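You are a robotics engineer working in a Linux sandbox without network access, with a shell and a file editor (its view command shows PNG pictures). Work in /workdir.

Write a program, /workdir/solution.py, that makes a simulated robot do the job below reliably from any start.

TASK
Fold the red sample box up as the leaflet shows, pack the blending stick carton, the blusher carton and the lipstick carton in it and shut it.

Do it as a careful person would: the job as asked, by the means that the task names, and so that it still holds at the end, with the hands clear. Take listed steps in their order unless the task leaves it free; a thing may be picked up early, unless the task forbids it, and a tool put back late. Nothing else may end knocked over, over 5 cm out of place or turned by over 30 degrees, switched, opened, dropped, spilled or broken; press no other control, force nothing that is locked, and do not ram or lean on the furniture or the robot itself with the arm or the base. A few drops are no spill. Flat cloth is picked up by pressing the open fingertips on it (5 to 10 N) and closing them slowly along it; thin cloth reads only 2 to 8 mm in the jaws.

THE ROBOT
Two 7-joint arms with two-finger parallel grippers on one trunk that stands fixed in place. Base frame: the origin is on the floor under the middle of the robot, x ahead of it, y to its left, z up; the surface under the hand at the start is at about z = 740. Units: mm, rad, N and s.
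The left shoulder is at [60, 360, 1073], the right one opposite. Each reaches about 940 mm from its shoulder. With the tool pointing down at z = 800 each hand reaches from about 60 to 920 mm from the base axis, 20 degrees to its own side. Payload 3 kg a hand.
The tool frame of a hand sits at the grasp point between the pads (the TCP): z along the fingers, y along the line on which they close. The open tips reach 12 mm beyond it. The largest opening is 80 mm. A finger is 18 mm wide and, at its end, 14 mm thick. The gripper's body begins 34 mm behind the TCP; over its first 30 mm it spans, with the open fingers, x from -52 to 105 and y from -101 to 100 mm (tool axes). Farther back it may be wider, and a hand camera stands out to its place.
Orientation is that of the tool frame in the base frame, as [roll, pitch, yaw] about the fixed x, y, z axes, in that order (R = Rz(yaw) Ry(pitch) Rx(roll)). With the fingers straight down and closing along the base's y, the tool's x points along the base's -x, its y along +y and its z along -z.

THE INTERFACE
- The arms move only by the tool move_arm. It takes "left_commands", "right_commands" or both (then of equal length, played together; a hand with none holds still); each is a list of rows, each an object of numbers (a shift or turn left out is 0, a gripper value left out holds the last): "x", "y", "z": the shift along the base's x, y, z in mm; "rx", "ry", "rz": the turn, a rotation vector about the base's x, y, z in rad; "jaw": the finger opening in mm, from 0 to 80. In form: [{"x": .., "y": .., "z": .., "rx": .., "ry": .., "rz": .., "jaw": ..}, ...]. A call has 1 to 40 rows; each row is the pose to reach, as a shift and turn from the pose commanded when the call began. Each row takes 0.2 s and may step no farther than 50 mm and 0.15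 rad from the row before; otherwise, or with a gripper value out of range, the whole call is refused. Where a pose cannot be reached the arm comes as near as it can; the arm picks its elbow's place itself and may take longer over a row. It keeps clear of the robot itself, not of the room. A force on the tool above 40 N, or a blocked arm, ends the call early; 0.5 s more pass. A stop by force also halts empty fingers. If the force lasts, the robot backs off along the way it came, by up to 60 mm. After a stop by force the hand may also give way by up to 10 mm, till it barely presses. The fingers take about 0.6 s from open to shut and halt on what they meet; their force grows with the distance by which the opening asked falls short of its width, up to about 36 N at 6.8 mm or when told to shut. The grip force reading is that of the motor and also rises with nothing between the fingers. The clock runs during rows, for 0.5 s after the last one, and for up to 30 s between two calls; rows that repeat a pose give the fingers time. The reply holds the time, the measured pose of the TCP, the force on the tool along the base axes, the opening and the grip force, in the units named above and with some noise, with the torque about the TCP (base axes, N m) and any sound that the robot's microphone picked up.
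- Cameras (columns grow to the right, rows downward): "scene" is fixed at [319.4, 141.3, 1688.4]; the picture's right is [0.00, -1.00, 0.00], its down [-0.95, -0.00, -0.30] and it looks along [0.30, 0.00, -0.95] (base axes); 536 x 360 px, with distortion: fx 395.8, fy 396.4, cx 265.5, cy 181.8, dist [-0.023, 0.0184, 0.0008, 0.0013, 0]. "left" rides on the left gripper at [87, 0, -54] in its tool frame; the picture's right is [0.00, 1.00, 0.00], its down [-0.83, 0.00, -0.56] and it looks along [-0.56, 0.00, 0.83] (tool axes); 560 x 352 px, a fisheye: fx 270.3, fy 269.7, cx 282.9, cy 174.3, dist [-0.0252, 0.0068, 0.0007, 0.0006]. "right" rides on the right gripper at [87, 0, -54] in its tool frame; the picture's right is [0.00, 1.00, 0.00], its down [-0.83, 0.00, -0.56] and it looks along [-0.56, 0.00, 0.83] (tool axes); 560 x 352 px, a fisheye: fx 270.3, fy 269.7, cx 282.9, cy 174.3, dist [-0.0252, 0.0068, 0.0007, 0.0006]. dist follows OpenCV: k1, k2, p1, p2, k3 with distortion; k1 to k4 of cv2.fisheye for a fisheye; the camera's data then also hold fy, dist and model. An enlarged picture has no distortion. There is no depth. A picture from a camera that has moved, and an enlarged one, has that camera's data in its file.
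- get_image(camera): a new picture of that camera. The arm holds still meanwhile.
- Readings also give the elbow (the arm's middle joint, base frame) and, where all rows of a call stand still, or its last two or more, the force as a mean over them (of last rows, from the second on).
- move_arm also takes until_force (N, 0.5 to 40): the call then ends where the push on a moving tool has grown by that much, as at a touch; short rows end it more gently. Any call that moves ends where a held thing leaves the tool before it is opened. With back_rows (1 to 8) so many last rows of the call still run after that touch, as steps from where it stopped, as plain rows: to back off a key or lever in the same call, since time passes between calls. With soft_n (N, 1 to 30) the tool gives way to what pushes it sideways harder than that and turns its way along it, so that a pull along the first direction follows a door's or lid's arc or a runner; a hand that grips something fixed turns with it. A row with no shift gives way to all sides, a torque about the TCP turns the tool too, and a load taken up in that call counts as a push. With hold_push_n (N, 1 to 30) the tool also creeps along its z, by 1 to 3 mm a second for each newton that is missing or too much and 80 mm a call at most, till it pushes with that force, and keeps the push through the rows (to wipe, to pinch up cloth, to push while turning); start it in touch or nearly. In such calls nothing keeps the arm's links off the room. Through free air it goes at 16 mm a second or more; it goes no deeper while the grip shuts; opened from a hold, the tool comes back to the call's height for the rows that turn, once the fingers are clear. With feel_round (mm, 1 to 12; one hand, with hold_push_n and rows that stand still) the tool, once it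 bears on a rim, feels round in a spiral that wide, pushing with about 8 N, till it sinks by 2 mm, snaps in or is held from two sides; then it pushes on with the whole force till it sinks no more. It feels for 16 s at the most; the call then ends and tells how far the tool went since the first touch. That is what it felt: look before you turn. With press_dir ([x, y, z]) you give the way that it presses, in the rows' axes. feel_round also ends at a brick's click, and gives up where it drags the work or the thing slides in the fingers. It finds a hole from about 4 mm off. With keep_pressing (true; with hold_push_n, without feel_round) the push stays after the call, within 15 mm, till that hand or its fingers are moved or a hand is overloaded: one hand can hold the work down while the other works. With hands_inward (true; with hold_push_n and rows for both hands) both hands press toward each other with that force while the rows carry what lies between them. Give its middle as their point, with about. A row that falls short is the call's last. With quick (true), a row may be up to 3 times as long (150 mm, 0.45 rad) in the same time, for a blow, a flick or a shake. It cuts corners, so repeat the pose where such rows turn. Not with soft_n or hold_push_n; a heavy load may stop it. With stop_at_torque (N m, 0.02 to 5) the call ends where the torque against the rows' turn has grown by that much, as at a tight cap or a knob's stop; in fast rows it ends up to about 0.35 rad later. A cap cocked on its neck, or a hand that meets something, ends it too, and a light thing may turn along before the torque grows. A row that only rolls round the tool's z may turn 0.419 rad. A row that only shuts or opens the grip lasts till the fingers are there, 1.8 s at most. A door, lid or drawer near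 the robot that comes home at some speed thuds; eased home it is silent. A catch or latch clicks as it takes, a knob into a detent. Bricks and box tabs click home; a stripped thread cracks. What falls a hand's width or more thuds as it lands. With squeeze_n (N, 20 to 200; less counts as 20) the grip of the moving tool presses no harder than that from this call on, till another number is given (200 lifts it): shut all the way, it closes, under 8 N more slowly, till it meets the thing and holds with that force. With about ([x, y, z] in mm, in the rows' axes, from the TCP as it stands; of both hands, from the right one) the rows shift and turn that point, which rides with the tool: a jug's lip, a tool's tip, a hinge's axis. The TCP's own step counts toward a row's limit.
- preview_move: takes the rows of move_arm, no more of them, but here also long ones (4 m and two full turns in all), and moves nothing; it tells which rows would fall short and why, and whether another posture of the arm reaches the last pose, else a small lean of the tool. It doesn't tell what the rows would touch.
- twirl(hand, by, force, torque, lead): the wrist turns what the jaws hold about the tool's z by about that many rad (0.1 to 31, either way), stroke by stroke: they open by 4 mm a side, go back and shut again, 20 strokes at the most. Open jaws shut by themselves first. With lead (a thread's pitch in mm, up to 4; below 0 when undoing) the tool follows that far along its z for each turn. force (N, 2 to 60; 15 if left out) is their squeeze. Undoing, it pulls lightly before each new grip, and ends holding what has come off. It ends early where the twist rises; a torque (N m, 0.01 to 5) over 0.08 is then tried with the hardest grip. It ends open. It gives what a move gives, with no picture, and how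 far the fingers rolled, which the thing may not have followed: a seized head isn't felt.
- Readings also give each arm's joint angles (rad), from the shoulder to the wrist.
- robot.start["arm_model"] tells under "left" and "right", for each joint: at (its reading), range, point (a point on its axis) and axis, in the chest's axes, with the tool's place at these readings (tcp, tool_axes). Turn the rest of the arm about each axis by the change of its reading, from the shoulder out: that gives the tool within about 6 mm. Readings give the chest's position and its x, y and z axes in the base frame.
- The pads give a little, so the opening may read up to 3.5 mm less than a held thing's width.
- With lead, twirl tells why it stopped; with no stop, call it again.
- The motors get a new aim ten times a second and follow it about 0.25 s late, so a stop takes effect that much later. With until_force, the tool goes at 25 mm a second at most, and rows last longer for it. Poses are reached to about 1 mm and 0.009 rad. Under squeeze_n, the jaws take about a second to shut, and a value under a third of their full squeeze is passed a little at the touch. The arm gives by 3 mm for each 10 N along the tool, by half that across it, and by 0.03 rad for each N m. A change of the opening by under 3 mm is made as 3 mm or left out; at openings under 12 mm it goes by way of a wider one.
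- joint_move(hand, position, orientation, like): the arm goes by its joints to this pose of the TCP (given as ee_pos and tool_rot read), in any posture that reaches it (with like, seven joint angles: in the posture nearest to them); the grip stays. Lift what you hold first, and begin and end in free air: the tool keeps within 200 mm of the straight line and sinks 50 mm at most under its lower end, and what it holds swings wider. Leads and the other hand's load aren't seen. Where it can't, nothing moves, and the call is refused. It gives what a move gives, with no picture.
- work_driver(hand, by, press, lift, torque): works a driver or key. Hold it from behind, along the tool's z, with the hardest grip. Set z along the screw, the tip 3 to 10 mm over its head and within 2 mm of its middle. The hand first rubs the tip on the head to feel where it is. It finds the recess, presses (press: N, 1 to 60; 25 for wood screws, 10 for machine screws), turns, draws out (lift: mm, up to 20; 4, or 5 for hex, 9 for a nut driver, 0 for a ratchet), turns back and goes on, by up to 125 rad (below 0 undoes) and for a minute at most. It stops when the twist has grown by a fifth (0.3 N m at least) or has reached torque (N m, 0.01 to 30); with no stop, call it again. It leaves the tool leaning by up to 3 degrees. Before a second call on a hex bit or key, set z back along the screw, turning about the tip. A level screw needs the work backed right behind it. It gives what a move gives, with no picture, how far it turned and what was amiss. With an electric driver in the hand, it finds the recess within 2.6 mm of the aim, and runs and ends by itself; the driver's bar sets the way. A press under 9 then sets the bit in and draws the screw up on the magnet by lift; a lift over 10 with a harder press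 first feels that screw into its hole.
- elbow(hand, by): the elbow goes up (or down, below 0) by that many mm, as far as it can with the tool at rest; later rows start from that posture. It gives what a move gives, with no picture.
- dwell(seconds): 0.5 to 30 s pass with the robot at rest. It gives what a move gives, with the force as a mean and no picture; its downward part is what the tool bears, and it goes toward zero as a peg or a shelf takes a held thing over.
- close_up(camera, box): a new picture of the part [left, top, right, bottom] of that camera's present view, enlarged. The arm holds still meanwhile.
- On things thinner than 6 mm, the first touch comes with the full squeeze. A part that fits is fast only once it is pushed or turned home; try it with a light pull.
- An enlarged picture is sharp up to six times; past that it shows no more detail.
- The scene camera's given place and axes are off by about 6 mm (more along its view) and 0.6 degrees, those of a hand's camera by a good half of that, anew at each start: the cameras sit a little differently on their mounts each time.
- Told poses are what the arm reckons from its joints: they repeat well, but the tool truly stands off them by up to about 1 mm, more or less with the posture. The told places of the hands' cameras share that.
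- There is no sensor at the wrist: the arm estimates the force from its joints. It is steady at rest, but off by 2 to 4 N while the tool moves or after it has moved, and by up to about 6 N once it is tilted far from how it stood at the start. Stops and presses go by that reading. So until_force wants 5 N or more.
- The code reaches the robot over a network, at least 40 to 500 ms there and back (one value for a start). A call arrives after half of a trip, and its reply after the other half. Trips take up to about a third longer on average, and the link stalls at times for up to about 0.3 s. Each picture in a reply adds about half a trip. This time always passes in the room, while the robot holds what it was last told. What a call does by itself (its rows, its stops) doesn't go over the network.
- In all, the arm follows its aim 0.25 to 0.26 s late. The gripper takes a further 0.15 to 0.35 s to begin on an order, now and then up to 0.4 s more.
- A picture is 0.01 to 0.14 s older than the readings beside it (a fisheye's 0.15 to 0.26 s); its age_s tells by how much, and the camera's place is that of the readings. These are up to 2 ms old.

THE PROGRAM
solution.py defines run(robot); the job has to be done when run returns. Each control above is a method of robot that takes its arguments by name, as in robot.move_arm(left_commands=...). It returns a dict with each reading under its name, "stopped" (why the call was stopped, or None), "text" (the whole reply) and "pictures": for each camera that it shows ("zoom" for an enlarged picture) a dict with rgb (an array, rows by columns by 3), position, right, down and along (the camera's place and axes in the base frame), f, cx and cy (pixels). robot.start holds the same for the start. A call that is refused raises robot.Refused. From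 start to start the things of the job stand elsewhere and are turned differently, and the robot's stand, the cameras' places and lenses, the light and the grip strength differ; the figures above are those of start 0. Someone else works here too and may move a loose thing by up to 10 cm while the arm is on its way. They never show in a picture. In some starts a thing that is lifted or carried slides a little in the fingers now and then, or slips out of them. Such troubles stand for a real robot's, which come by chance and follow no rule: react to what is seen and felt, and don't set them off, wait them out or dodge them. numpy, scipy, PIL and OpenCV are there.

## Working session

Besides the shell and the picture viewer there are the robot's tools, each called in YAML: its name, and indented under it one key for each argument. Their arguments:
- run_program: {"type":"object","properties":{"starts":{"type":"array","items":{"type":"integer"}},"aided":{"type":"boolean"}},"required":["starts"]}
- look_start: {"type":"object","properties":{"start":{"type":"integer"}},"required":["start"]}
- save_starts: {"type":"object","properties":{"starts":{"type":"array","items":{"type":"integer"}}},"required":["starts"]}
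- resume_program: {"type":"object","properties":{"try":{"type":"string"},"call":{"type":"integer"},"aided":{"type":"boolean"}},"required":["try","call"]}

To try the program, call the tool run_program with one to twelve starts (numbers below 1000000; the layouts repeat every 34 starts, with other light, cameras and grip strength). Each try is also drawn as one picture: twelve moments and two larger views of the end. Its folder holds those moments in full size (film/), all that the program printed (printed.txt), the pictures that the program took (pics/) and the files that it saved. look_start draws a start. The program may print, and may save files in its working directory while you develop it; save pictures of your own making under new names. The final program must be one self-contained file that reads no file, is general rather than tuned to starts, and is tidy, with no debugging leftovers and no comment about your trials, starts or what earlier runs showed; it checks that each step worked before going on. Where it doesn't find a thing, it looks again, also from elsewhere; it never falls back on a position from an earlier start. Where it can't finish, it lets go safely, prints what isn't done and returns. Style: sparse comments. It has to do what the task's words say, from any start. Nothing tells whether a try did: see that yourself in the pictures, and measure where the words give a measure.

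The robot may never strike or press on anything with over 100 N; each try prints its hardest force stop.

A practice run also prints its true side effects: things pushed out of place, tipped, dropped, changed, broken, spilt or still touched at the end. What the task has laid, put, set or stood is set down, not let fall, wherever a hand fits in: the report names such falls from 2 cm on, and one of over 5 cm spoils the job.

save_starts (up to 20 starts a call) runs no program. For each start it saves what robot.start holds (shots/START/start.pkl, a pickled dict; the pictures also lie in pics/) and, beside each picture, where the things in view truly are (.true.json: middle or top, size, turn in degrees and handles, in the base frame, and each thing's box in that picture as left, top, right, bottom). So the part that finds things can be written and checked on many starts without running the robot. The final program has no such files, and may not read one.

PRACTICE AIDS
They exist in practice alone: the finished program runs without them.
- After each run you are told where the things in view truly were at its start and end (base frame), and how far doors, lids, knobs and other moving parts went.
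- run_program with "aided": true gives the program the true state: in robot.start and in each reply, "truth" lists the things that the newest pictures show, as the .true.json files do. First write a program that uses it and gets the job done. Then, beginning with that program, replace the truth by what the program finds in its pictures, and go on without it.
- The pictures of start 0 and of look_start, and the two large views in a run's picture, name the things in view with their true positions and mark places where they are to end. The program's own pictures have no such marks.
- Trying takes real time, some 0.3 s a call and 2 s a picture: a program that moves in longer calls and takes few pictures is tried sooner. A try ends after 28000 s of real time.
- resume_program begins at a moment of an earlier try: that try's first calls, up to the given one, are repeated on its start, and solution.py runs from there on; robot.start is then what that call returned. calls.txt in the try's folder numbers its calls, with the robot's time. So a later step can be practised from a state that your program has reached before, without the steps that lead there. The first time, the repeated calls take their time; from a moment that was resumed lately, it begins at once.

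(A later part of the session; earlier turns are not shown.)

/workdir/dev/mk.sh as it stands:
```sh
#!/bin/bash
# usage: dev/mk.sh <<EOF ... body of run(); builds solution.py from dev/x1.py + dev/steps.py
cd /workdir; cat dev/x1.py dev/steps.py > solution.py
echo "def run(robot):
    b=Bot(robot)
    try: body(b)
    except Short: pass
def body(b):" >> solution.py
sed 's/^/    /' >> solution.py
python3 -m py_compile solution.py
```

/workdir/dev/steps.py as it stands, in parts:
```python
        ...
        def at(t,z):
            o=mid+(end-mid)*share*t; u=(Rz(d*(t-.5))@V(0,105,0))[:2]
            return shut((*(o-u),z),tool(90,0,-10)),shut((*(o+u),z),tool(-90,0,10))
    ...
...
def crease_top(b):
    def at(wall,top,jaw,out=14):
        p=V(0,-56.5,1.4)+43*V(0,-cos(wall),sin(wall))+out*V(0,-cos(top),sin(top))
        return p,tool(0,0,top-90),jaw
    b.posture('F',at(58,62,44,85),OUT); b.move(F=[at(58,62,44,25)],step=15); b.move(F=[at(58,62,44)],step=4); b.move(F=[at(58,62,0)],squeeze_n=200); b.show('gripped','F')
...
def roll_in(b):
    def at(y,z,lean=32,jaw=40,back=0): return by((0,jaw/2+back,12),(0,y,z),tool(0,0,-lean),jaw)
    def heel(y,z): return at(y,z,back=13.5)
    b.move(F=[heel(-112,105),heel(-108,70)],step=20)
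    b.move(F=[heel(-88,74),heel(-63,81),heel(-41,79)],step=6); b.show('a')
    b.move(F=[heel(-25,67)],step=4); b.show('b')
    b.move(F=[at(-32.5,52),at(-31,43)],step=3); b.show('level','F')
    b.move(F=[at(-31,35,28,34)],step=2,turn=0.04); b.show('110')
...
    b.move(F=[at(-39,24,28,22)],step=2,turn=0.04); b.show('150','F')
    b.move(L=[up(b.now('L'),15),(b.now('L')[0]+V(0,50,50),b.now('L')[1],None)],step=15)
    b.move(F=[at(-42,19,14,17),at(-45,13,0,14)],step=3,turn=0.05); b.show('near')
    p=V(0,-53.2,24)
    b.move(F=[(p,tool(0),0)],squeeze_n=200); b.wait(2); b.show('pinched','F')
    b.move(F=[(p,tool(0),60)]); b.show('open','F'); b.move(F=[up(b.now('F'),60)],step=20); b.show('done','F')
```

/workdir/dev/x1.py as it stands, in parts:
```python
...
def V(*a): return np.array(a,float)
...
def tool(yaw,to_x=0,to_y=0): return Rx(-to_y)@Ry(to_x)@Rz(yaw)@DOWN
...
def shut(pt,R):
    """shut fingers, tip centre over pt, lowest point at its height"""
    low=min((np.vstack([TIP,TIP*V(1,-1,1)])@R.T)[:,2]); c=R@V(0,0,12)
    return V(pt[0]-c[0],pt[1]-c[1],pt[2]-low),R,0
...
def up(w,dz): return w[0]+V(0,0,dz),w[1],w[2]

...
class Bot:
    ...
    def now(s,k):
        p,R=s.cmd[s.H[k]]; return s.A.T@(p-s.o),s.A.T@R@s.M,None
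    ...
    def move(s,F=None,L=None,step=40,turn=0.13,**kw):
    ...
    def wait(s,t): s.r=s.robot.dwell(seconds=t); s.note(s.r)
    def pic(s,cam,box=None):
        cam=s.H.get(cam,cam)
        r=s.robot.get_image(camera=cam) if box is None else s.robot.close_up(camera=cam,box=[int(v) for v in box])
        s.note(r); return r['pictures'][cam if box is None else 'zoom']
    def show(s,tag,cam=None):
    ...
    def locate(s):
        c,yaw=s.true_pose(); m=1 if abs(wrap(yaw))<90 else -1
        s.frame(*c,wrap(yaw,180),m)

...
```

resume_program:
  try: "035_start30"
  call: 94
  aided: true

```text
start 30: the program ran to its end; ended at 250 s after 34 calls; force stops 0; side effects: none; picture: runs/037_start30/film.png
truly, at the start (base frame, mm): red sample box middle [597.0, -58.0, 741.0], turned -93.0 degrees; blending stick carton middle [604.0, 255.0, 750.0], turned -19.0 degrees; red sample box inside top [599.0, -58.0, 743.0], turned -93.0 degrees; blusher carton middle [673.0, -306.0, 749.0], turned -168.0 degrees; lipstick carton middle [579.0, -345.0, 751.0], turned 42.0 degrees; red sample box left front ear middle [523.0, 59.0, 741.0], turned to -0.0 degrees (shut 90.0, open 0.0); red sample box left side middle [603.0, 55.0, 741.0], turned to 0.0 degrees (shut 90.0, open 0.0); gold applicator head middle [607.0, 344.0, 762.0], turned -78.0 degrees; red sample box right front ear middle [511.0, -167.0, 741.0], turned to -0.0 degrees (shut 90.0, open 0.0); red sample box left back ear middle [680.0, 51.0, 741.0], turned to 0.0 degrees (shut 90.0, open 0.0); red sample box right side middle [592.0, -171.0, 741.0], turned to 0.0 degrees (shut 90.0, open 0.0); gold applicator head middle [688.0, 347.0, 762.0], turned -96.0 degrees;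 gold applicator head middle [605.0, 408.0, 762.0], turned -91.0 degrees; red sample box front wall middle [519.0, -54.0, 741.0], turned to -0.0 degrees (shut 90.0, open 0.0); red sample box wall top middle [494.0, -53.0, 741.0], turned to -0.0 degrees (shut 90.0, open 0.0); red sample box left lid wing middle [756.0, 36.0, 741.0], turned to 0.0 degrees (shut 90.0, open 0.0)
truly, at the end (base frame, mm): red sample box middle [532.0, -24.0, 741.0], turned 1.0 degrees; blending stick carton middle [604.0, 255.0, 750.0], turned -19.0 degrees; red sample box inside top [532.0, -22.0, 743.0], turned 1.0 degrees; blusher carton middle [673.0, -306.0, 749.0], turned -168.0 degrees; lipstick carton middle [579.0, -345.0, 751.0], turned 42.0 degrees; red sample box lid flap middle [529.0, 196.0, 742.0], turned to 0.0 degrees (shut 90.0, open 0.0); red sample box lid middle [530.0, 127.0, 742.0], turned to 0.1 degrees (shut 90.0, open 0.0); red sample box wall top middle [534.0, -106.0, 779.0], turned to 57.9 degrees (shut 90.0, open 0.0); red sample box inner wall middle [534.0, -88.0, 795.0], turned to 31.7 degrees (shut 90.0, open 0.0); red sample box right lid wing middle [632.0, 131.0, 742.0], turned to 0.2 degrees (shut 90.0, open 0.0); red sample box left lid wing middle [427.0, 128.0, 742.0], turned to 0.2 degrees (shut 90.0, open 0.0); red sample box back wall middle [531.0, 54.0, 741.0], turned to 0.0 degrees (shut 90.0, open 0.0); red sample box front wall middle [534.0, -94.0, 759.0], turned to 52.2 degrees (shut 90.0, open 0.0); red sample box right back ear middle [629.0, 55.0, 763.0], turned to -12.8 degrees (shut 90.0, open 0.0); red sample box left back ear middle [431.0, 50.0, 763.0], turned to -19.5 degrees (shut 90.0, open 0.0); red sample box right front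 ear middle [599.0, -77.0, 764.0], turned to 89.1 degrees (shut 90.0, open 0.0)
truly, parts that move: red sample box left front ear turns from 90 (shut) to 0 (open) degrees: -0 at the start, -0 to 90.4 on the way, 89.2 at the end; red sample box left side turns from 90 (shut) to 0 (open) degrees: 0 at the start, 0 to 90.4 on the way, 88.7 at the end; red sample box right front ear turns from 90 (shut) to 0 (open) degrees: -0 at the start, -0 to 92.9 on the way, 89.1 at the end; red sample box left back ear turns from 90 (shut) to 0 (open) degrees: 0 at the start, -19.5 to 0 on the way, -19.5 at the end; red sample box right side turns from 90 (shut) to 0 (open) degrees: 0 at the start, 0 to 90.5 on the way, 87 at the end; red sample box front wall turns from 90 (shut) to 0 (open) degrees: -0 at the start, -0 to 90.7 on the way, 52.2 at the end; red sample box wall top turns from 90 (shut) to 0 (open) degrees: -0 at the start, -0 to 98.8 on the way, 57.9 at the end; red sample box left lid wing turns from 90 (shut) to 0 (open) degrees: 0 at the start, 0 to 0.2 on the way, 0.2 at the end
[gripped] F:e[1,0,1]F[5,1,1] L:e[0,0,7]F[1,3,15] fw=59 lbe=-20 lfe=90 ls=88 rbe=-13 rfe=91 rs=87 wt=2 box[0,0,1] 1 t0
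[twisted] F:e[1,-1,2]F[3,0,6] L:e[0,0,7]F[0,3,15] fw=25 iw=7 lbe=-20 lfe=90 ls=88 rbe=-13 rfe=91 rs=87 wt=58 box[0,0,1] 1 t0
[creased] F:e[0,0,0]F[2,1,-1] L:e[0,0,7]F[0,4,16] fw=43 lbe=-20 lfe=90 ls=88 rbe=-13 rfe=91 rs=87 wt=30 box[0,0,1] 1 t0
[a] F:e[0,0,0]F[0,-1,-2] L:e[0,0,7]F[0,3,16] fw=85 iw=2 lbe=-20 lfe=90 ls=88 rbe=-13 rfe=91 rs=87 wt=35 box[0,0,2] 1 t0
[b] F:e[0,0,0]F[2,0,2] L:e[0,0,7]F[0,3,15] fw=91 iw=6 lbe=-20 lfe=90 ls=88 rbe=-13 rfe=91 rs=87 wt=50 box[0,0,1] 1 t0
[level] F:e[0,0,2]F[2,-2,4] L:e[0,0,7]F[0,3,16] fw=91 iw=10 lbe=-20 lfe=90 ls=89 rbe=-13 rfe=93 rs=89 wt=85 box[0,0,1] 1 t0
[110] F:e[0,-1,2]F[0,-2,8] L:e[0,0,7]F[0,3,16] fw=91 iw=12 lbe=-20 lfe=90 ls=90 rbe=-13 rfe=92 rs=90 wt=98 box[0,0,1] 1 t0
STOP stopped in row 3 (right hand): the held thing left the tool; the commanded pose is now the
[130] F:e[1,0,3]F[-1,-1,10] L:e[0,0,7]F[-3,4,19] fw=91 iw=27 lbe=-20 lfe=90 ls=90 rbe=-13 rfe=90 rs=90 wt=99 box[0,-1,1] 1 t0
[150] F:e[1,0,3]F[1,-1,11] L:e[0,0,7]F[-2,3,18] fw=91 iw=47 lbe=-20 lfe=90 ls=90 rbe=-13 rfe=90 rs=90 wt=99 box[0,-1,1] 1 t0
[near] F:e[1,3,6]F[-2,2,19] L:e[0,0,-1]F[1,0,0] fw=90 iw=56 lbe=-20 lfe=90 ls=90 rbe=-13 rfe=90 rs=90 wt=99 box[0,-1,1] 1 t0
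[pinched] F:e[1,4,7]F[-2,4,21] L:e[0,0,-1]F[1,0,0] fw=90 iw=56 lbe=-20 lfe=90 ls=90 rbe=-13 rfe=90 rs=90 wt=98 box[0,-1,1] 1 t0
[open] F:e[1,4,8]F[1,1,-1] L:e[0,0,-1]F[1,1,1] fw=55 iw=32 lbe=-20 lfe=89 ls=89 rbe=-13 rfe=89 rs=87 wt=59 box[-1,4,1] 1 t0
[done] F:e[0,0,-1]F[2,0,-2] L:e[0,0,-1]F[1,1,1] fw=52 iw=32 lbe=-20 lfe=89 ls=89 rbe=-13 rfe=89 rs=87 wt=58 box[-1,4,1] 1 t0
[end] F:e[0,1,-1]F[1,2,-1] L:e[-1,0,-1]F[1,1,-1] fw=52 iw=32 lbe=-20 rbe=-13 rfe=89 wt=58 box[-1,4,1] 1 t0
```

```bash
cd /workdir; python3 - <<'EOF'
s=open('dev/steps.py').read()
a=s.index("    b.move(F=[at(-42,19,14,17)")
s=s[:a]+'''    b.move(F=[at(-42,27,14,17),at(-45,29,0,14)],step=3,turn=0.05); b.show('near')
    R=tool(0)
    b.move(F=[(V(0,-53.2,41),R,0)],squeeze_n=200); b.show('pinched')
    b.move(F=[(V(0,-53.2,41),R,13)]); b.move(F=[(V(0,-53.2,23),R,13)],step=3); b.show('low')
    b.move(F=[(V(0,-53.2,23),R,0)]); b.show('pinched low'); b.move(F=[(V(0,-53.2,21),R,0)]); b.wait(2); b.show('home')
    b.move(F=[(V(0,-53.2,23),R,60)]); b.show('open','F'); b.move(F=[up(b.now('F'),60)],step=20); b.show('done','F')
'''
s=s.replace("at(-39,24,28,22)","at(-39,25,28,22)")
open('dev/steps.py','w').write(s)
EOF
dev/mk.sh <<'EOF'
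b.pic('L'); b.locate(); b.cmd['left']=(b.cmd['left'][0]-V(0,0,7),b.cmd['left'][1])
crease_top(b); roll_in(b)
b.move(F=[shut((0,-200,150),tool(0,0,-15))],L=[shut((0,200,150),tool(-90))]); b.show('end','scene')
EOF
```

```text
(no output)
```

resume_program:
  try: "035_start30"
  call: 94
  aided: true

```text
start 30: the program ran to its end; ended at 255 s after 37 calls; force stops 0; side effects: none; picture: runs/038_start30/film.png
truly, at the start (base frame, mm): red sample box middle [597.0, -58.0, 741.0], turned -93.0 degrees; blending stick carton middle [604.0, 255.0, 750.0], turned -19.0 degrees; red sample box inside top [599.0, -58.0, 743.0], turned -93.0 degrees; blusher carton middle [673.0, -306.0, 749.0], turned -168.0 degrees; lipstick carton middle [579.0, -345.0, 751.0], turned 42.0 degrees; red sample box left front ear middle [523.0, 59.0, 741.0], turned to -0.0 degrees (shut 90.0, open 0.0); red sample box left side middle [603.0, 55.0, 741.0], turned to 0.0 degrees (shut 90.0, open 0.0); gold applicator head middle [607.0, 344.0, 762.0], turned -78.0 degrees; red sample box right front ear middle [511.0, -167.0, 741.0], turned to -0.0 degrees (shut 90.0, open 0.0); red sample box left back ear middle [680.0, 51.0, 741.0], turned to 0.0 degrees (shut 90.0, open 0.0); red sample box right side middle [592.0, -171.0, 741.0], turned to 0.0 degrees (shut 90.0, open 0.0); gold applicator head middle [688.0, 347.0, 762.0], turned -96.0 degrees; gold applicator head middle [605.0, 408.0, 762.0], turned -91.0 degrees; red sample box front wall middle [519.0, -54.0, 741.0], turned to -0.0 degrees (shut 90.0, open 0.0); red sample box wall top middle [494.0, -53.0, 741.0], turned to -0.0 degrees (shut 90.0, open 0.0); red sample box left lid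 wing middle [756.0, 36.0, 741.0], turned to 0.0 degrees (shut 90.0, open 0.0)
truly, at the end (base frame, mm): red sample box middle [532.0, -30.0, 742.0], turned 1.0 degrees; blending stick carton middle [604.0, 255.0, 750.0], turned -19.0 degrees; red sample box inside top [532.0, -28.0, 743.0], turned 1.0 degrees; blusher carton middle [673.0, -306.0, 749.0], turned -168.0 degrees; lipstick carton middle [579.0, -345.0, 751.0], turned 42.0 degrees; red sample box lid flap middle [528.0, 190.0, 742.0], turned to 0.1 degrees (shut 90.0, open 0.0); red sample box lid middle [530.0, 121.0, 742.0], turned to 0.0 degrees (shut 90.0, open 0.0); red sample box wall top middle [534.0, -112.0, 779.0], turned to 56.9 degrees (shut 90.0, open 0.0); red sample box inner wall middle [533.0, -94.0, 794.0], turned to 35.7 degrees (shut 90.0, open 0.0); red sample box right lid wing middle [632.0, 125.0, 742.0], turned to 0.2 degrees (shut 90.0, open 0.0); red sample box front wall middle [533.0, -100.0, 759.0], turned to 51.8 degrees (shut 90.0, open 0.0); red sample box left lid wing middle [427.0, 122.0, 742.0], turned to 0.2 degrees (shut 90.0, open 0.0); red sample box back wall middle [531.0, 48.0, 742.0], turned to -0.1 degrees (shut 90.0, open 0.0); red sample box right back ear middle [629.0, 49.0, 763.0], turned to -12.8 degrees (shut 90.0, open 0.0); red sample box left back ear middle [431.0, 44.0, 763.0], turned to -19.5 degrees (shut 90.0, open 0.0); red sample box right front ear middle [599.0, -83.0, 764.0], turned to 88.9 degrees (shut 90.0, open 0.0)
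truly, parts that move: red sample box left front ear turns from 90 (shut) to 0 (open) degrees: -0 at the start, -0 to 91.2 on the way, 89.2 at the end; red sample box left side turns from 90 (shut) to 0 (open) degrees: 0 at the start, 0 to 90.5 on the way, 88.6 at the end; red sample box right front ear turns from 90 (shut) to 0 (open) degrees: -0 at the start, -0 to 92.4 on the way, 88.9 at the end; red sample box left back ear turns from 90 (shut) to 0 (open) degrees: 0 at the start, -19.5 to 0 on the way, -19.5 at the end; red sample box right side turns from 90 (shut) to 0 (open) degrees: 0 at the start, 0 to 90.5 on the way, 86.9 at the end; red sample box front wall turns from 90 (shut) to 0 (open) degrees: -0 at the start, -0 to 90.6 on the way, 51.8 at the end; red sample box wall top turns from 90 (shut) to 0 (open) degrees: -0 at the start, -0 to 98.6 on the way, 56.9 at the end; red sample box left lid wing turns from 90 (shut) to 0 (open) degrees: 0 at the start, 0 to 0.2 on the way, 0.2 at the end
[gripped] F:e[1,0,1]F[5,1,1] L:e[0,0,7]F[1,3,15] fw=59 lbe=-20 lfe=90 ls=88 rbe=-13 rfe=91 rs=87 wt=2 box[0,0,1] 1 t0
[twisted] F:e[1,-1,2]F[3,0,4] L:e[0,0,7]F[0,3,15] fw=25 iw=7 lbe=-20 lfe=90 ls=88 rbe=-13 rfe=91 rs=87 wt=59 box[0,0,1] 1 t0
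[creased] F:e[0,0,0]F[3,1,-1] L:e[0,0,7]F[1,3,15] fw=43 lbe=-20 lfe=90 ls=88 rbe=-13 rfe=91 rs=87 wt=30 box[0,0,1] 1 t0
[a] F:e[-1,1,0]F[0,-1,-2] L:e[0,0,7]F[1,2,15] fw=85 iw=2 lbe=-20 lfe=90 ls=88 rbe=-13 rfe=91 rs=87 wt=36 box[0,0,1] 1 t0
[b] F:e[0,0,1]F[-1,0,3] L:e[0,0,7]F[2,2,16] fw=90 iw=6 lbe=-20 lfe=90 ls=88 rbe=-13 rfe=91 rs=87 wt=52 box[0,0,1] 1 t0
[level] F:e[0,0,2]F[2,1,4] L:e[0,0,7]F[2,2,16] fw=90 iw=9 lbe=-20 lfe=90 ls=89 rbe=-13 rfe=92 rs=89 wt=84 box[0,0,1] 1 t0
[110] F:e[1,0,3]F[0,0,6] L:e[0,0,7]F[2,2,15] fw=91 iw=11 lbe=-20 lfe=91 ls=90 rbe=-13 rfe=92 rs=90 wt=97 box[0,-1,1] 1 t0
[130] F:e[1,1,4]F[1,0,10] L:e[0,0,7]F[2,2,16] fw=91 iw=24 lbe=-20 lfe=90 ls=90 rbe=-13 rfe=91 rs=90 wt=99 box[0,-1,1] 1 t0
STOP stopped in row 2 (right hand): the held thing left the tool; the commanded pose is now the
[150] F:e[0,-1,3]F[0,-1,8] L:e[0,0,7]F[-2,5,17] fw=90 iw=54 lbe=-20 lfe=90 ls=90 rbe=-13 rfe=90 rs=90 wt=99 box[0,-1,1] 1 t0
[near] F:e[1,0,0]F[1,1,0] L:e[0,0,-1]F[1,1,1] bw=2 fw=89 iw=59 lbe=-20 lfe=90 ls=90 rbe=-13 rfe=90 rs=90 wt=98 box[0,-2,3] 1 t2
[pinched] F:e[0,0,0]F[1,2,2] L:e[0,0,-1]F[2,1,1] bw=2 fw=88 iw=61 lbe=-20 lfe=90 ls=90 rbe=-13 rfe=90 rs=90 wt=97 box[-1,-3,4] 1 t2
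[low] F:e[1,0,12]F[-4,-4,28] L:e[-1,0,0]F[2,1,1] fw=89 iw=61 lbe=-20 lfe=90 ls=90 rbe=-13 rfe=90 rs=90 wt=97 box[-1,-2,1] 1 t0
[pinched low] F:e[2,1,12]F[-4,-3,28] L:e[-1,0,0]F[1,1,1] fw=89 iw=64 lbe=-20 lfe=90 ls=90 rbe=-13 rfe=90 rs=90 wt=94 box[-1,-2,1] 1 t0
[home] F:e[2,1,14]F[-5,-3,33] L:e[-1,0,0]F[2,1,1] fw=89 iw=64 lbe=-20 lfe=90 ls=90 rbe=-13 rfe=90 rs=90 wt=94 box[-1,-2,1] 1 t0
[open] F:e[0,0,0]F[2,1,1] L:e[0,0,-1]F[1,0,1] fw=61 iw=38 lbe=-20 lfe=89 ls=89 rbe=-13 rfe=89 rs=87 wt=65 box[-1,-8,1] 1 t0
[done] F:e[0,-1,0]F[2,1,-1] L:e[0,0,-1]F[2,0,0] fw=52 iw=36 lbe=-20 lfe=89 ls=89 rbe=-13 rfe=89 rs=87 wt=57 box[-1,-2,2] 1 t0
[end] F:e[0,0,-1]F[2,2,0] fw=52 iw=36 lbe=-20 rbe=-13 rfe=89 wt=57 box[-1,-2,2] 1 t0
```

```bash
cd /workdir
sed -n 106,118p runs/038_start30/calls.txt | tr '\n' ';'
```

```text
106 223.1 s move_arm;107 224.7 s move_arm;108 227.8 s move_arm;109 229.6 s move_arm;110 231.5 s move_arm;111 231.6 s get_image;112 232.8 s move_arm;113 234.0 s move_arm;114 234.0 s get_image;115 235.9 s move_arm;116 236.8 s move_arm;117 236.9 s get_image;118 238.7 s move_arm;
```

```bash
cd /workdir && cat dev/x1.py && cat dev/mk.sh
```

```text
import numpy as np
from scipy.spatial.transform import Rotation as Rot

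TABLE=740.
CARD=2.8
def V(*a): return np.array(a,float)
def Rx(a): return Rot.from_euler('x',a,degrees=True).as_matrix()
def Ry(a): return Rot.from_euler('y',a,degrees=True).as_matrix()
def Rz(a): return Rot.from_euler('z',a,degrees=True).as_matrix()
def cos(a): return np.cos(np.radians(a))
def sin(a): return np.sin(np.radians(a))
def wrap(a,span=360): return (a+span/2)%span-span/2
DOWN=np.diag([-1.,1,-1])
def tool(yaw,to_x=0,to_y=0): return Rx(-to_y)@Ry(to_x)@Rz(yaw)@DOWN
TIP=np.array([(x,y,12) for x in (-6,6) for y in (0,13.5)]+[(x,y,9) for x in (-9,9) for y in (0,14.5)],float)
def shut(pt,R):
    """shut fingers, tip centre over pt, lowest point at its height"""
    low=min((np.vstack([TIP,TIP*V(1,-1,1)])@R.T)[:,2]); c=R@V(0,0,12)
    return V(pt[0]-c[0],pt[1]-c[1],pt[2]-low),R,0
def pad(pt,R,jaw,way):
    """the lower edge of the pad of the finger on the side 'way' at pt"""
    s=np.sign(R[:,1]@V(*way)); c=R@V(0,s*jaw/2,12)
    low=min(((TIP[TIP[:,1]==0]+V(0,s*jaw/2,0))@R.T)[:,2])
    return V(pt[0]-c[0],pt[1]-c[1],pt[2]-low),R,jaw
def up(w,dz): return w[0]+V(0,0,dz),w[1],w[2]

class Short(Exception): pass
class Bot:
    def __init__(s,robot):
        s.robot=robot; s.r=robot.start; s.cmd={}; s.T={}
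        for h in ('left','right'): s.sync(h)
        s.frame(0,0,0,1); s.note(s.r)
    def note(s,r):
        s.n=getattr(s,'n',-1)+1
        if 'left_joint angles' in r:
            import json
            open('log.jsonl','a').write(json.dumps({'n':s.n,'tag':getattr(s,'tag',''),**{k:np.array(v).tolist() for k,v in r.items() if k.startswith(('left_','right_','clock'))},'truth':r.get('truth')})+'\n')
        if 'truth' in r:
            t=r['truth']; t=t['things'] if isinstance(t,dict) else t
            s.T={(''.join(w[0] for w in x['name'][14:].split()) or 'box') if x['name'].startswith('red sample box') else x['name']:x for x in t}
    def frame(s,x,y,yaw,m):
        s.o=V(x,y,TABLE); s.m=m; s.M=np.diag([1.,m,1]); s.A=Rz(yaw)@s.M
        s.H={'F':'right','L':'left'} if m>0 else {'F':'left','L':'right'}
    def pose(s,h): return np.array(s.r[h+'_ee_pos'],float),Rot.from_euler('xyz',s.r[h+'_tool_rot']).as_matrix()
    def sync(s,h): s.cmd[h]=s.pose(h)
    def now(s,k):
        p,R=s.cmd[s.H[k]]; return s.A.T@(p-s.o),s.A.T@R@s.M,None
    def force(s,k): return s.A.T@np.array(s.r[s.H[k]+'_wrist_force'])
    def move(s,F=None,L=None,step=40,turn=0.13,**kw):
        paths={s.H[k]:[(s.o+s.A@p,s.A@R@s.M,j) for p,R,j in w] for k,w in (('F',F),('L',L)) if w}
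        n=max(map(len,paths.values()))
        cur={h:s.cmd[h] for h in paths}; rows={h:[] for h in paths}
        for i in range(n):
            k=1; seg={}
            for h in paths:
                p,R,j=paths[h][min(i,len(paths[h])-1)]
                rv=Rot.from_matrix(R@cur[h][1].T).as_rotvec()
                k=max(k,int(np.ceil(np.linalg.norm(p-cur[h][0])/step)),int(np.ceil(np.linalg.norm(rv)/turn))); seg[h]=(p,R,j,rv)
            for h in paths:
                p,R,j,rv=seg[h]
                for m in range(1,k+1): rows[h].append((cur[h][0]+(p-cur[h][0])*m/k,Rot.from_rotvec(rv*m/k).as_matrix()@cur[h][1],j))
                cur[h]=(p,R)
        import re
        for h in s.cmd:
            if h not in rows: rows[h]=[(*s.cmd[h],None)]*len(next(iter(rows.values())))
        active=set(paths)
        while rows['left']:
            args={}
            for h in active:
                p0,R0=s.cmd[h]; out=[]
                for p,R,j in rows[h][:40]:
                    row=dict(zip(('x','y','z','rx','ry','rz'),[float(v) for v in (*(p-p0),*Rot.from_matrix(R@R0.T).as_rotvec())]))
                    if j is not None: row['jaw']=float(j)
                    out.append(row)
                args[h+'_commands']=out
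            s.r=s.robot.move_arm(**args,**kw); s.note(s.r); why=s.r['stopped']
            for h in active: s.cmd[h]=rows[h][:40][-1][:2]
            extra=[l for l in s.r['text'].split('\n') if not l.startswith(('left_','right_','clock','chest','left joints','right joints','stop'))]
            if extra: print('TEXT',extra)
            if why or 'hold_push_n' in kw:
                for h in (rows if why else paths): s.sync(h)
            if why:
                print('STOP',why[:90])
                if 'left the tool' in why:
                    i=max(int(re.search(r'row (\d+)',why).group(1))-2,0); active=set(rows)
                    rows={h:rows[h][i:] for h in rows}; continue
                if 'until_force' not in kw: s.show('stopped'); s.pic('scene'); raise Short()
                break
            rows={h:rows[h][40:] for h in rows}
            for h in paths:
                if np.linalg.norm(s.pose(h)[0]-s.cmd[h][0])>20: s.show('short'); s.pic('scene'); raise Short()
        return s.r
    def wait(s,t): s.r=s.robot.dwell(seconds=t); s.note(s.r)
    def pic(s,cam,box=None):
        cam=s.H.get(cam,cam)
        r=s.robot.get_image(camera=cam) if box is None else s.robot.close_up(camera=cam,box=[int(v) for v in box])
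        s.note(r); return r['pictures'][cam if box is None else 'zoom']
    def show(s,tag,cam=None):
        if cam: s.pic(cam)
        o=f"[{tag}]"
        for k in 'FL':
            h=s.H[k]; f=s.force(k)
            if np.abs(f).max()>0.9: o+=f" {k}:e{(s.A.T@(s.pose(h)[0]-s.cmd[h][0])).round().astype(int).tolist()}F{f.round().astype(int).tolist()}"
        o+=' '+' '.join(f"{k}={v['now']:.0f}" for k,v in sorted(s.T.items()) if abs(v.get('now',0))>1.4)
        if 'box' in s.T:
            t=s.T['box']; o+=f" box{(s.A.T@(V(*t['centre'])-s.o)).round().astype(int).tolist()} {t['yaw']:.0f} t{t['tilt']}"
        print(o.replace(', ',','))
    def true_pose(s):
        """base centre and yaw, from the pivots where they are listed"""
        t=s.T['box']; return V(*t['centre'][:2]),t['yaw']
    def locate(s):
        c,yaw=s.true_pose(); m=1 if abs(wrap(yaw))<90 else -1
        s.frame(*c,wrap(yaw,180),m)

    def posture(s,k,w,like):
        h=s.H[k]; p,R=s.o+s.A@w[0],s.A@w[1]@s.M
        s.r=s.robot.joint_move(hand=h,position=p.tolist(),orientation=Rot.from_matrix(R).as_euler('xyz').tolist(),like=like); s.note(s.r); s.cmd[h]=(p,R)
    def joints(s): print('   q',*[k+str(np.round(s.r[s.H[k]+'_joint angles'],2).tolist()).replace(' ','') for k in 'FL'])
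def touching(pt,normal,R):
    """shut fingers whose tip just touches, at pt, the face with that outward normal"""
    pts=np.vstack([TIP,TIP*V(1,-1,1)])@R.T; c=R@V(0,0,12)
    return V(*pt)-c+normal*(c@normal-min(pts@normal)),R,0
#!/bin/bash
# usage: dev/mk.sh <<EOF ... body of run(); builds solution.py from dev/x1.py + dev/steps.py
cd /workdir; cat dev/x1.py dev/steps.py > solution.py
echo "def run(robot):
    b=Bot(robot)
    try: body(b)
    except Short: pass
def body(b):" >> solution.py
sed 's/^/    /' >> solution.py
python3 -m py_compile solution.py
```

```bash
cd /workdir && cat dev/steps.py && cat dev/chk.py
```

```text
def turn_blank(b,goal,goal_yaw,z=1.0):
    for _ in range(7):
        b.pic('scene'); c,yaw=b.true_pose(); err=wrap(goal_yaw-yaw)
        print('blank',c,yaw)
        if abs(err)<2.5 and np.linalg.norm(c-goal)<6: return
        d=np.clip(err*1.35,-60,60); mid=c+(Rz(yaw)@V(0,20,0))[:2]; end=goal+(Rz(goal_yaw)@V(0,20,0))[:2]
        share=1 if abs(err)<=45 else 0.5
        b.frame(0,0,0,1)
        def at(t,z):
            o=mid+(end-mid)*share*t; u=(Rz(d*(t-.5))@V(0,105,0))[:2]
            return shut((*(o-u),z),tool(90,0,-10)),shut((*(o+u),z),tool(-90,0,10))
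        def go(ws,**kw): b.move(F=[w[0] for w in ws],L=[w[1] for w in ws],**kw)
        go([at(0,50),at(0,8)]); go([at(0,z)],step=2.5)
        try: go([at(t,z) for t in np.linspace(0,1,7)[1:]],step=6)
        except Short: pass
        b.move(F=[up(b.now('F'),40)],L=[up(b.now('L'),40)],step=15)
OUT=[-0.55,1.1,0.95,2.0,-1.15,0.5,-0.5]
def hold(b,k,pt,R,depth=6.5,like=OUT):
    b.posture(k,shut((*pt,55),R),like); b.move(**{k:[shut((*pt,8),R)]},step=25); b.move(**{k:[shut((*pt,CARD-depth),R)]},step=2.5)
def corner(r,a): return r*cos(a)+1.4*sin(a),1.4+r*sin(a)-1.4*cos(a)
def prise(b,k,at,r,push=6,to=26):
    """lifts a flat panel's edge by the pad's friction, so that it stays a little off the table"""
    b.move(**{k:[at(r+4,6)]},step=25)
    b.move(**{k:[at(r+4,-2),at(r-push,-2)]+[at(corner(r,a)[0]-push*cos(a),corner(r,a)[1]) for a in np.linspace(0,to,7)]},step=1.5); b.show('prised')
    b.move(**{k:[at(r+7,corner(r,to)[1]),at(r+5,6)]},step=8); b.show('set')
def fold_over(b,k,at,r,peak,push=6,below=5,wait=8):
    grip=r-10
    way=[at(r+4,0),at(r-push,0)]+[at(corner(r,a)[0]-push*cos(a),corner(r,a)[1]-below) for a in np.linspace(12,60,7)]
    b.move(**{k:way},step=2.5); b.show('60')
    b.move(**{k:[at(grip*cos(a)+1.4*sin(a),1.4+grip*sin(a)-1.4*cos(a)) for a in np.arange(peak,85,-10)[::-1]]},step=4); b.wait(wait); b.show('peak')
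    b.move(**{k:[at(8,grip+3),at(r-10,r-3),at(r-10,r+30)]},step=15); b.show('rest')
def side_up(b,s,peak=158):
    hold(b,'F',(-35*s,-34),tool(90,0,-25))
    R=tool(-90,2.7*s,0)
    def at(d,z): return pad((s*(91.5+d),32,z),R,60,(s,0,0))
    b.move(L=[pad((s*141,100,70),R,60,(s,0,0))]); b.posture('L',at(49,55),OUT); b.pic('L'); b.locate()
    prise(b,'L',at,43.2); fold_over(b,'L',at,43.2,peak)
    b.move(L=[pad((s*120,110,80),R,60,(s,0,0))],F=[up(b.now('F'),60)],step=15)
def take_side(b,k,s,y,lean):
    f=1 if k=='L' else -1
    R=tool(-90*f,2*s,lean*f); p=V(s*92.5,y,31)
    b.move(**{k:[(p+V(0,f*15,65),R,40)]}); b.posture(k,(p+V(0,0,45),R,40),OUT); b.move(**{k:[(p,R,40)]},step=15); b.move(**{k:[(p,R,0)]},squeeze_n=200)
def leave_side(b,k):
    p,R,_=b.now(k); b.move(**{k:[(p,R,30)]}); b.move(**{k:[(p+V(0,0,50),R,30)]},step=20)
def ear_in(b,k,s,f,peak=170):
    """s: which side; f: -1 front, 1 back"""
    R=tool(-90*f,0,13*f)
    def at(a,z=20,r=31):
        off=1.4+21.5*abs(cos(a))+10*abs(sin(a))
        return shut((s*(91.5-r*sin(a)+off*cos(a)),f*(53.2+r*cos(a)+off*sin(a)),z),R)
    b.move(**{k:[at(-55,80)]}); b.posture(k,at(-55,60),OUT); b.move(**{k:[at(-55)]},step=20)
    b.move(**{k:[at(a) for a in np.linspace(-55,peak,15)]},step=8); b.wait(3); b.show('ear peak')
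    b.move(**{k:[at(120),at(80),at(75,65)]},step=15); b.show('ear rest')
def rock(b,k,f,angle):
    """tips the tray, held by a side, over its front or back crease"""
    p,R,_=b.now(k); pivot=V(0,f*56.5,1.4)
    def at(a): T=Rx(-f*a); return pivot+T@(p-pivot),T@R,None
    b.move(**{k:[at(a) for a in np.linspace(0,angle,8)]},turn=0.08); b.wait(3); b.show('rocked')
    b.move(**{k:[at(a) for a in np.linspace(angle,0,8)]},turn=0.1)
def front_ears(b):
    for s in (1,-1):
        take_side(b,'L',s,41,20); ear_in(b,'F',s,-1)
        if s<0:
            p,R,_=b.now('L'); b.move(L=[(p,R,22)]); w=V(p[0],-15,31),tool(-90,2*s,18)
            b.move(F=[shut((0,-300,170),tool(90,0,-15))],L=[(*w,22)]); b.move(L=[(*w,0)]); rock(b,'L',-1,44)
        leave_side(b,'L'); b.show('let go')
def by(local,pt,R,jaw=0):
    """the pose that brings this point of the tool to pt"""
    return V(*pt)-R@V(*local),R,jaw
def front_up(b):
    hold(b,'L',(0,44),tool(-90,0,25),5.5)
    R=tool(90,0,-25)
    def at(y,z): return by((-9,0,9),(0,y,z),R)
    b.move(F=[at(-160,80)]); b.posture('F',at(-155,50),OUT); b.pic('F')
    b.move(F=[at(-152,11)],step=15)
    b.move(F=[at(-137,11),at(-131,24)],step=3); b.show('25')
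    b.move(F=[at(-112,49),at(-85,62),at(-66,60),at(-54,57)],step=5); b.wait(4); b.show('up')
    b.move(F=[at(-100,60),at(-135,66),at(-150,100)],step=15); b.show('rest')
def crease_top(b):
    def at(wall,top,jaw,out=14):
        p=V(0,-56.5,1.4)+43*V(0,-cos(wall),sin(wall))+out*V(0,-cos(top),sin(top))
        return p,tool(0,0,top-90),jaw
    b.posture('F',at(58,62,44,85),OUT); b.move(F=[at(58,62,44,25)],step=15); b.move(F=[at(58,62,44)],step=4); b.move(F=[at(58,62,0)],squeeze_n=200); b.show('gripped','F')
    b.move(F=[at(54,83,0,12),at(42,87,0,13),at(22,90,0)],turn=0.08,step=5); b.wait(3); b.show('twisted','F')
    b.move(F=[at(42,84,0)],step=10); b.move(F=[at(42,84,30)]); b.move(F=[at(42,80,30,75)],step=15); b.show('creased')
def roll_in(b):
    def at(y,z,lean=32,jaw=40,back=0): return by((0,jaw/2+back,12),(0,y,z),tool(0,0,-lean),jaw)
    def heel(y,z): return at(y,z,back=13.5)
    b.move(F=[heel(-112,105),heel(-108,70)],step=20)
    b.move(F=[heel(-88,74),heel(-63,81),heel(-41,79)],step=6); b.show('a')
    b.move(F=[heel(-25,67)],step=4); b.show('b')
    b.move(F=[at(-32.5,52),at(-31,43)],step=3); b.show('level','F')
    b.move(F=[at(-31,35,28,34)],step=2,turn=0.04); b.show('110')
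    b.move(F=[at(-34,29,28,28)],step=2,turn=0.04); b.show('130','F')
    b.move(F=[at(-39,25,28,22)],step=2,turn=0.04); b.show('150','F')
    b.move(L=[up(b.now('L'),15),(b.now('L')[0]+V(0,50,50),b.now('L')[1],None)],step=15)
    b.move(F=[at(-42,27,14,17),at(-45,29,0,14)],step=3,turn=0.05); b.show('near')
    R=tool(0)
    b.move(F=[(V(0,-53.2,41),R,0)],squeeze_n=200); b.show('pinched')
    b.move(F=[(V(0,-53.2,41),R,13)]); b.move(F=[(V(0,-53.2,23),R,13)],step=3); b.show('low')
    b.move(F=[(V(0,-53.2,23),R,0)]); b.show('pinched low'); b.move(F=[(V(0,-53.2,21),R,0)]); b.wait(2); b.show('home')
    b.move(F=[(V(0,-53.2,23),R,60)]); b.show('open','F'); b.move(F=[up(b.now('F'),60)],step=20); b.show('done','F')
import sys; sys.path.insert(0,'/workdir/dev')
from arm import *
from x1 import tool,shut,pad,up,cos,sin,touching
LO,HI=np.array(AM['left']['range']).T
def near(h,p,R,like,q=None):
    q=np.array(like if q is None else q,float)
    for i in range(45):
        t,Rt,P,A=fk(h,q); e=np.r_[(p-t)/300,Rot.from_matrix(R@Rt.T).as_rotvec()]
        J=np.vstack([np.cross(A,t-P).T/300,A.T]); Ji=J.T@np.linalg.inv(J@J.T+1e-5*np.eye(6))
        dq=Ji@e+((np.eye(7)-Ji@J)@(np.array(like)-q)*0.4 if i<38 else 0); dq*=min(1,0.3/max(1e-9,np.abs(dq).max())); q=np.clip(q+dq,LO,HI)
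    return q,np.linalg.norm(e[:3])*300+np.degrees(np.linalg.norm(e[3:])),np.minimum(q-LO,HI-q).min()
def hulls(h,p,R,w,q):
    H=hand(p,R,w); del H['l6']
    if h=='left': H['knob']=(hand_parts(w)['knob']*V(1,-1,1))@R.T+p
    H.update(links(h,q)); return H
OUT=[-0.45,1.0,0.85,2.0,-1.0,0.4,-0.55]
OUT2=[-0.7,1.25,1.1,2.0,-1.4,0.7,-0.35]
def chk(F=None,L=None,A={},x0=(480,550,620),y0=-20,tag='',pic=False,skip=('f+tip','f-tip'),lF=OUT,lL=OUT,q=False):
    s=tag+' '
    for x in x0:
        o=V(x,y0,740); Hs={}; s+=f'|{x}:'
        for k,h,w,like in (('F','right',F,lF),('L','left',L,lL)):
            if w is None: continue
            r=near(h,w[0]+o,w[1],like); Hs[k]={n:P-o for n,P in hulls(h,w[0]+o,w[1],w[2],r[0]).items()}
            s+=f" {k}{'!!' if r[1]>1 else ''}m{r[2]:.1f}"
            if q: s+=str(r[0].round(2).tolist()).replace(' ','')
        if len(Hs)==2: s+=' '+str(clear(Hs['F'],Hs['L'],50)[:1]).replace("'",'').replace(' ','')
    for k in Hs:
        low=min((P[:,2].min(),n) for n,P in Hs[k].items() if n[0]!='f')
        s+=f' |{k} low{low[0]:.0f}{low[1]}'+str([c for c in clear({n:P for n,P in Hs[k].items() if n not in skip and not (n[0]=="f" and not A)},box(A),8)][:3]).replace("'",'').replace(' ','')
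    print(s)
    if pic: cv2.imwrite('/workdir/pics/m.png',draw([(box(A),RED)]+[(H,c) for H,c in zip(Hs.values(),(GREY,BLUE))],S=pic if pic is not True else 1.0))
```

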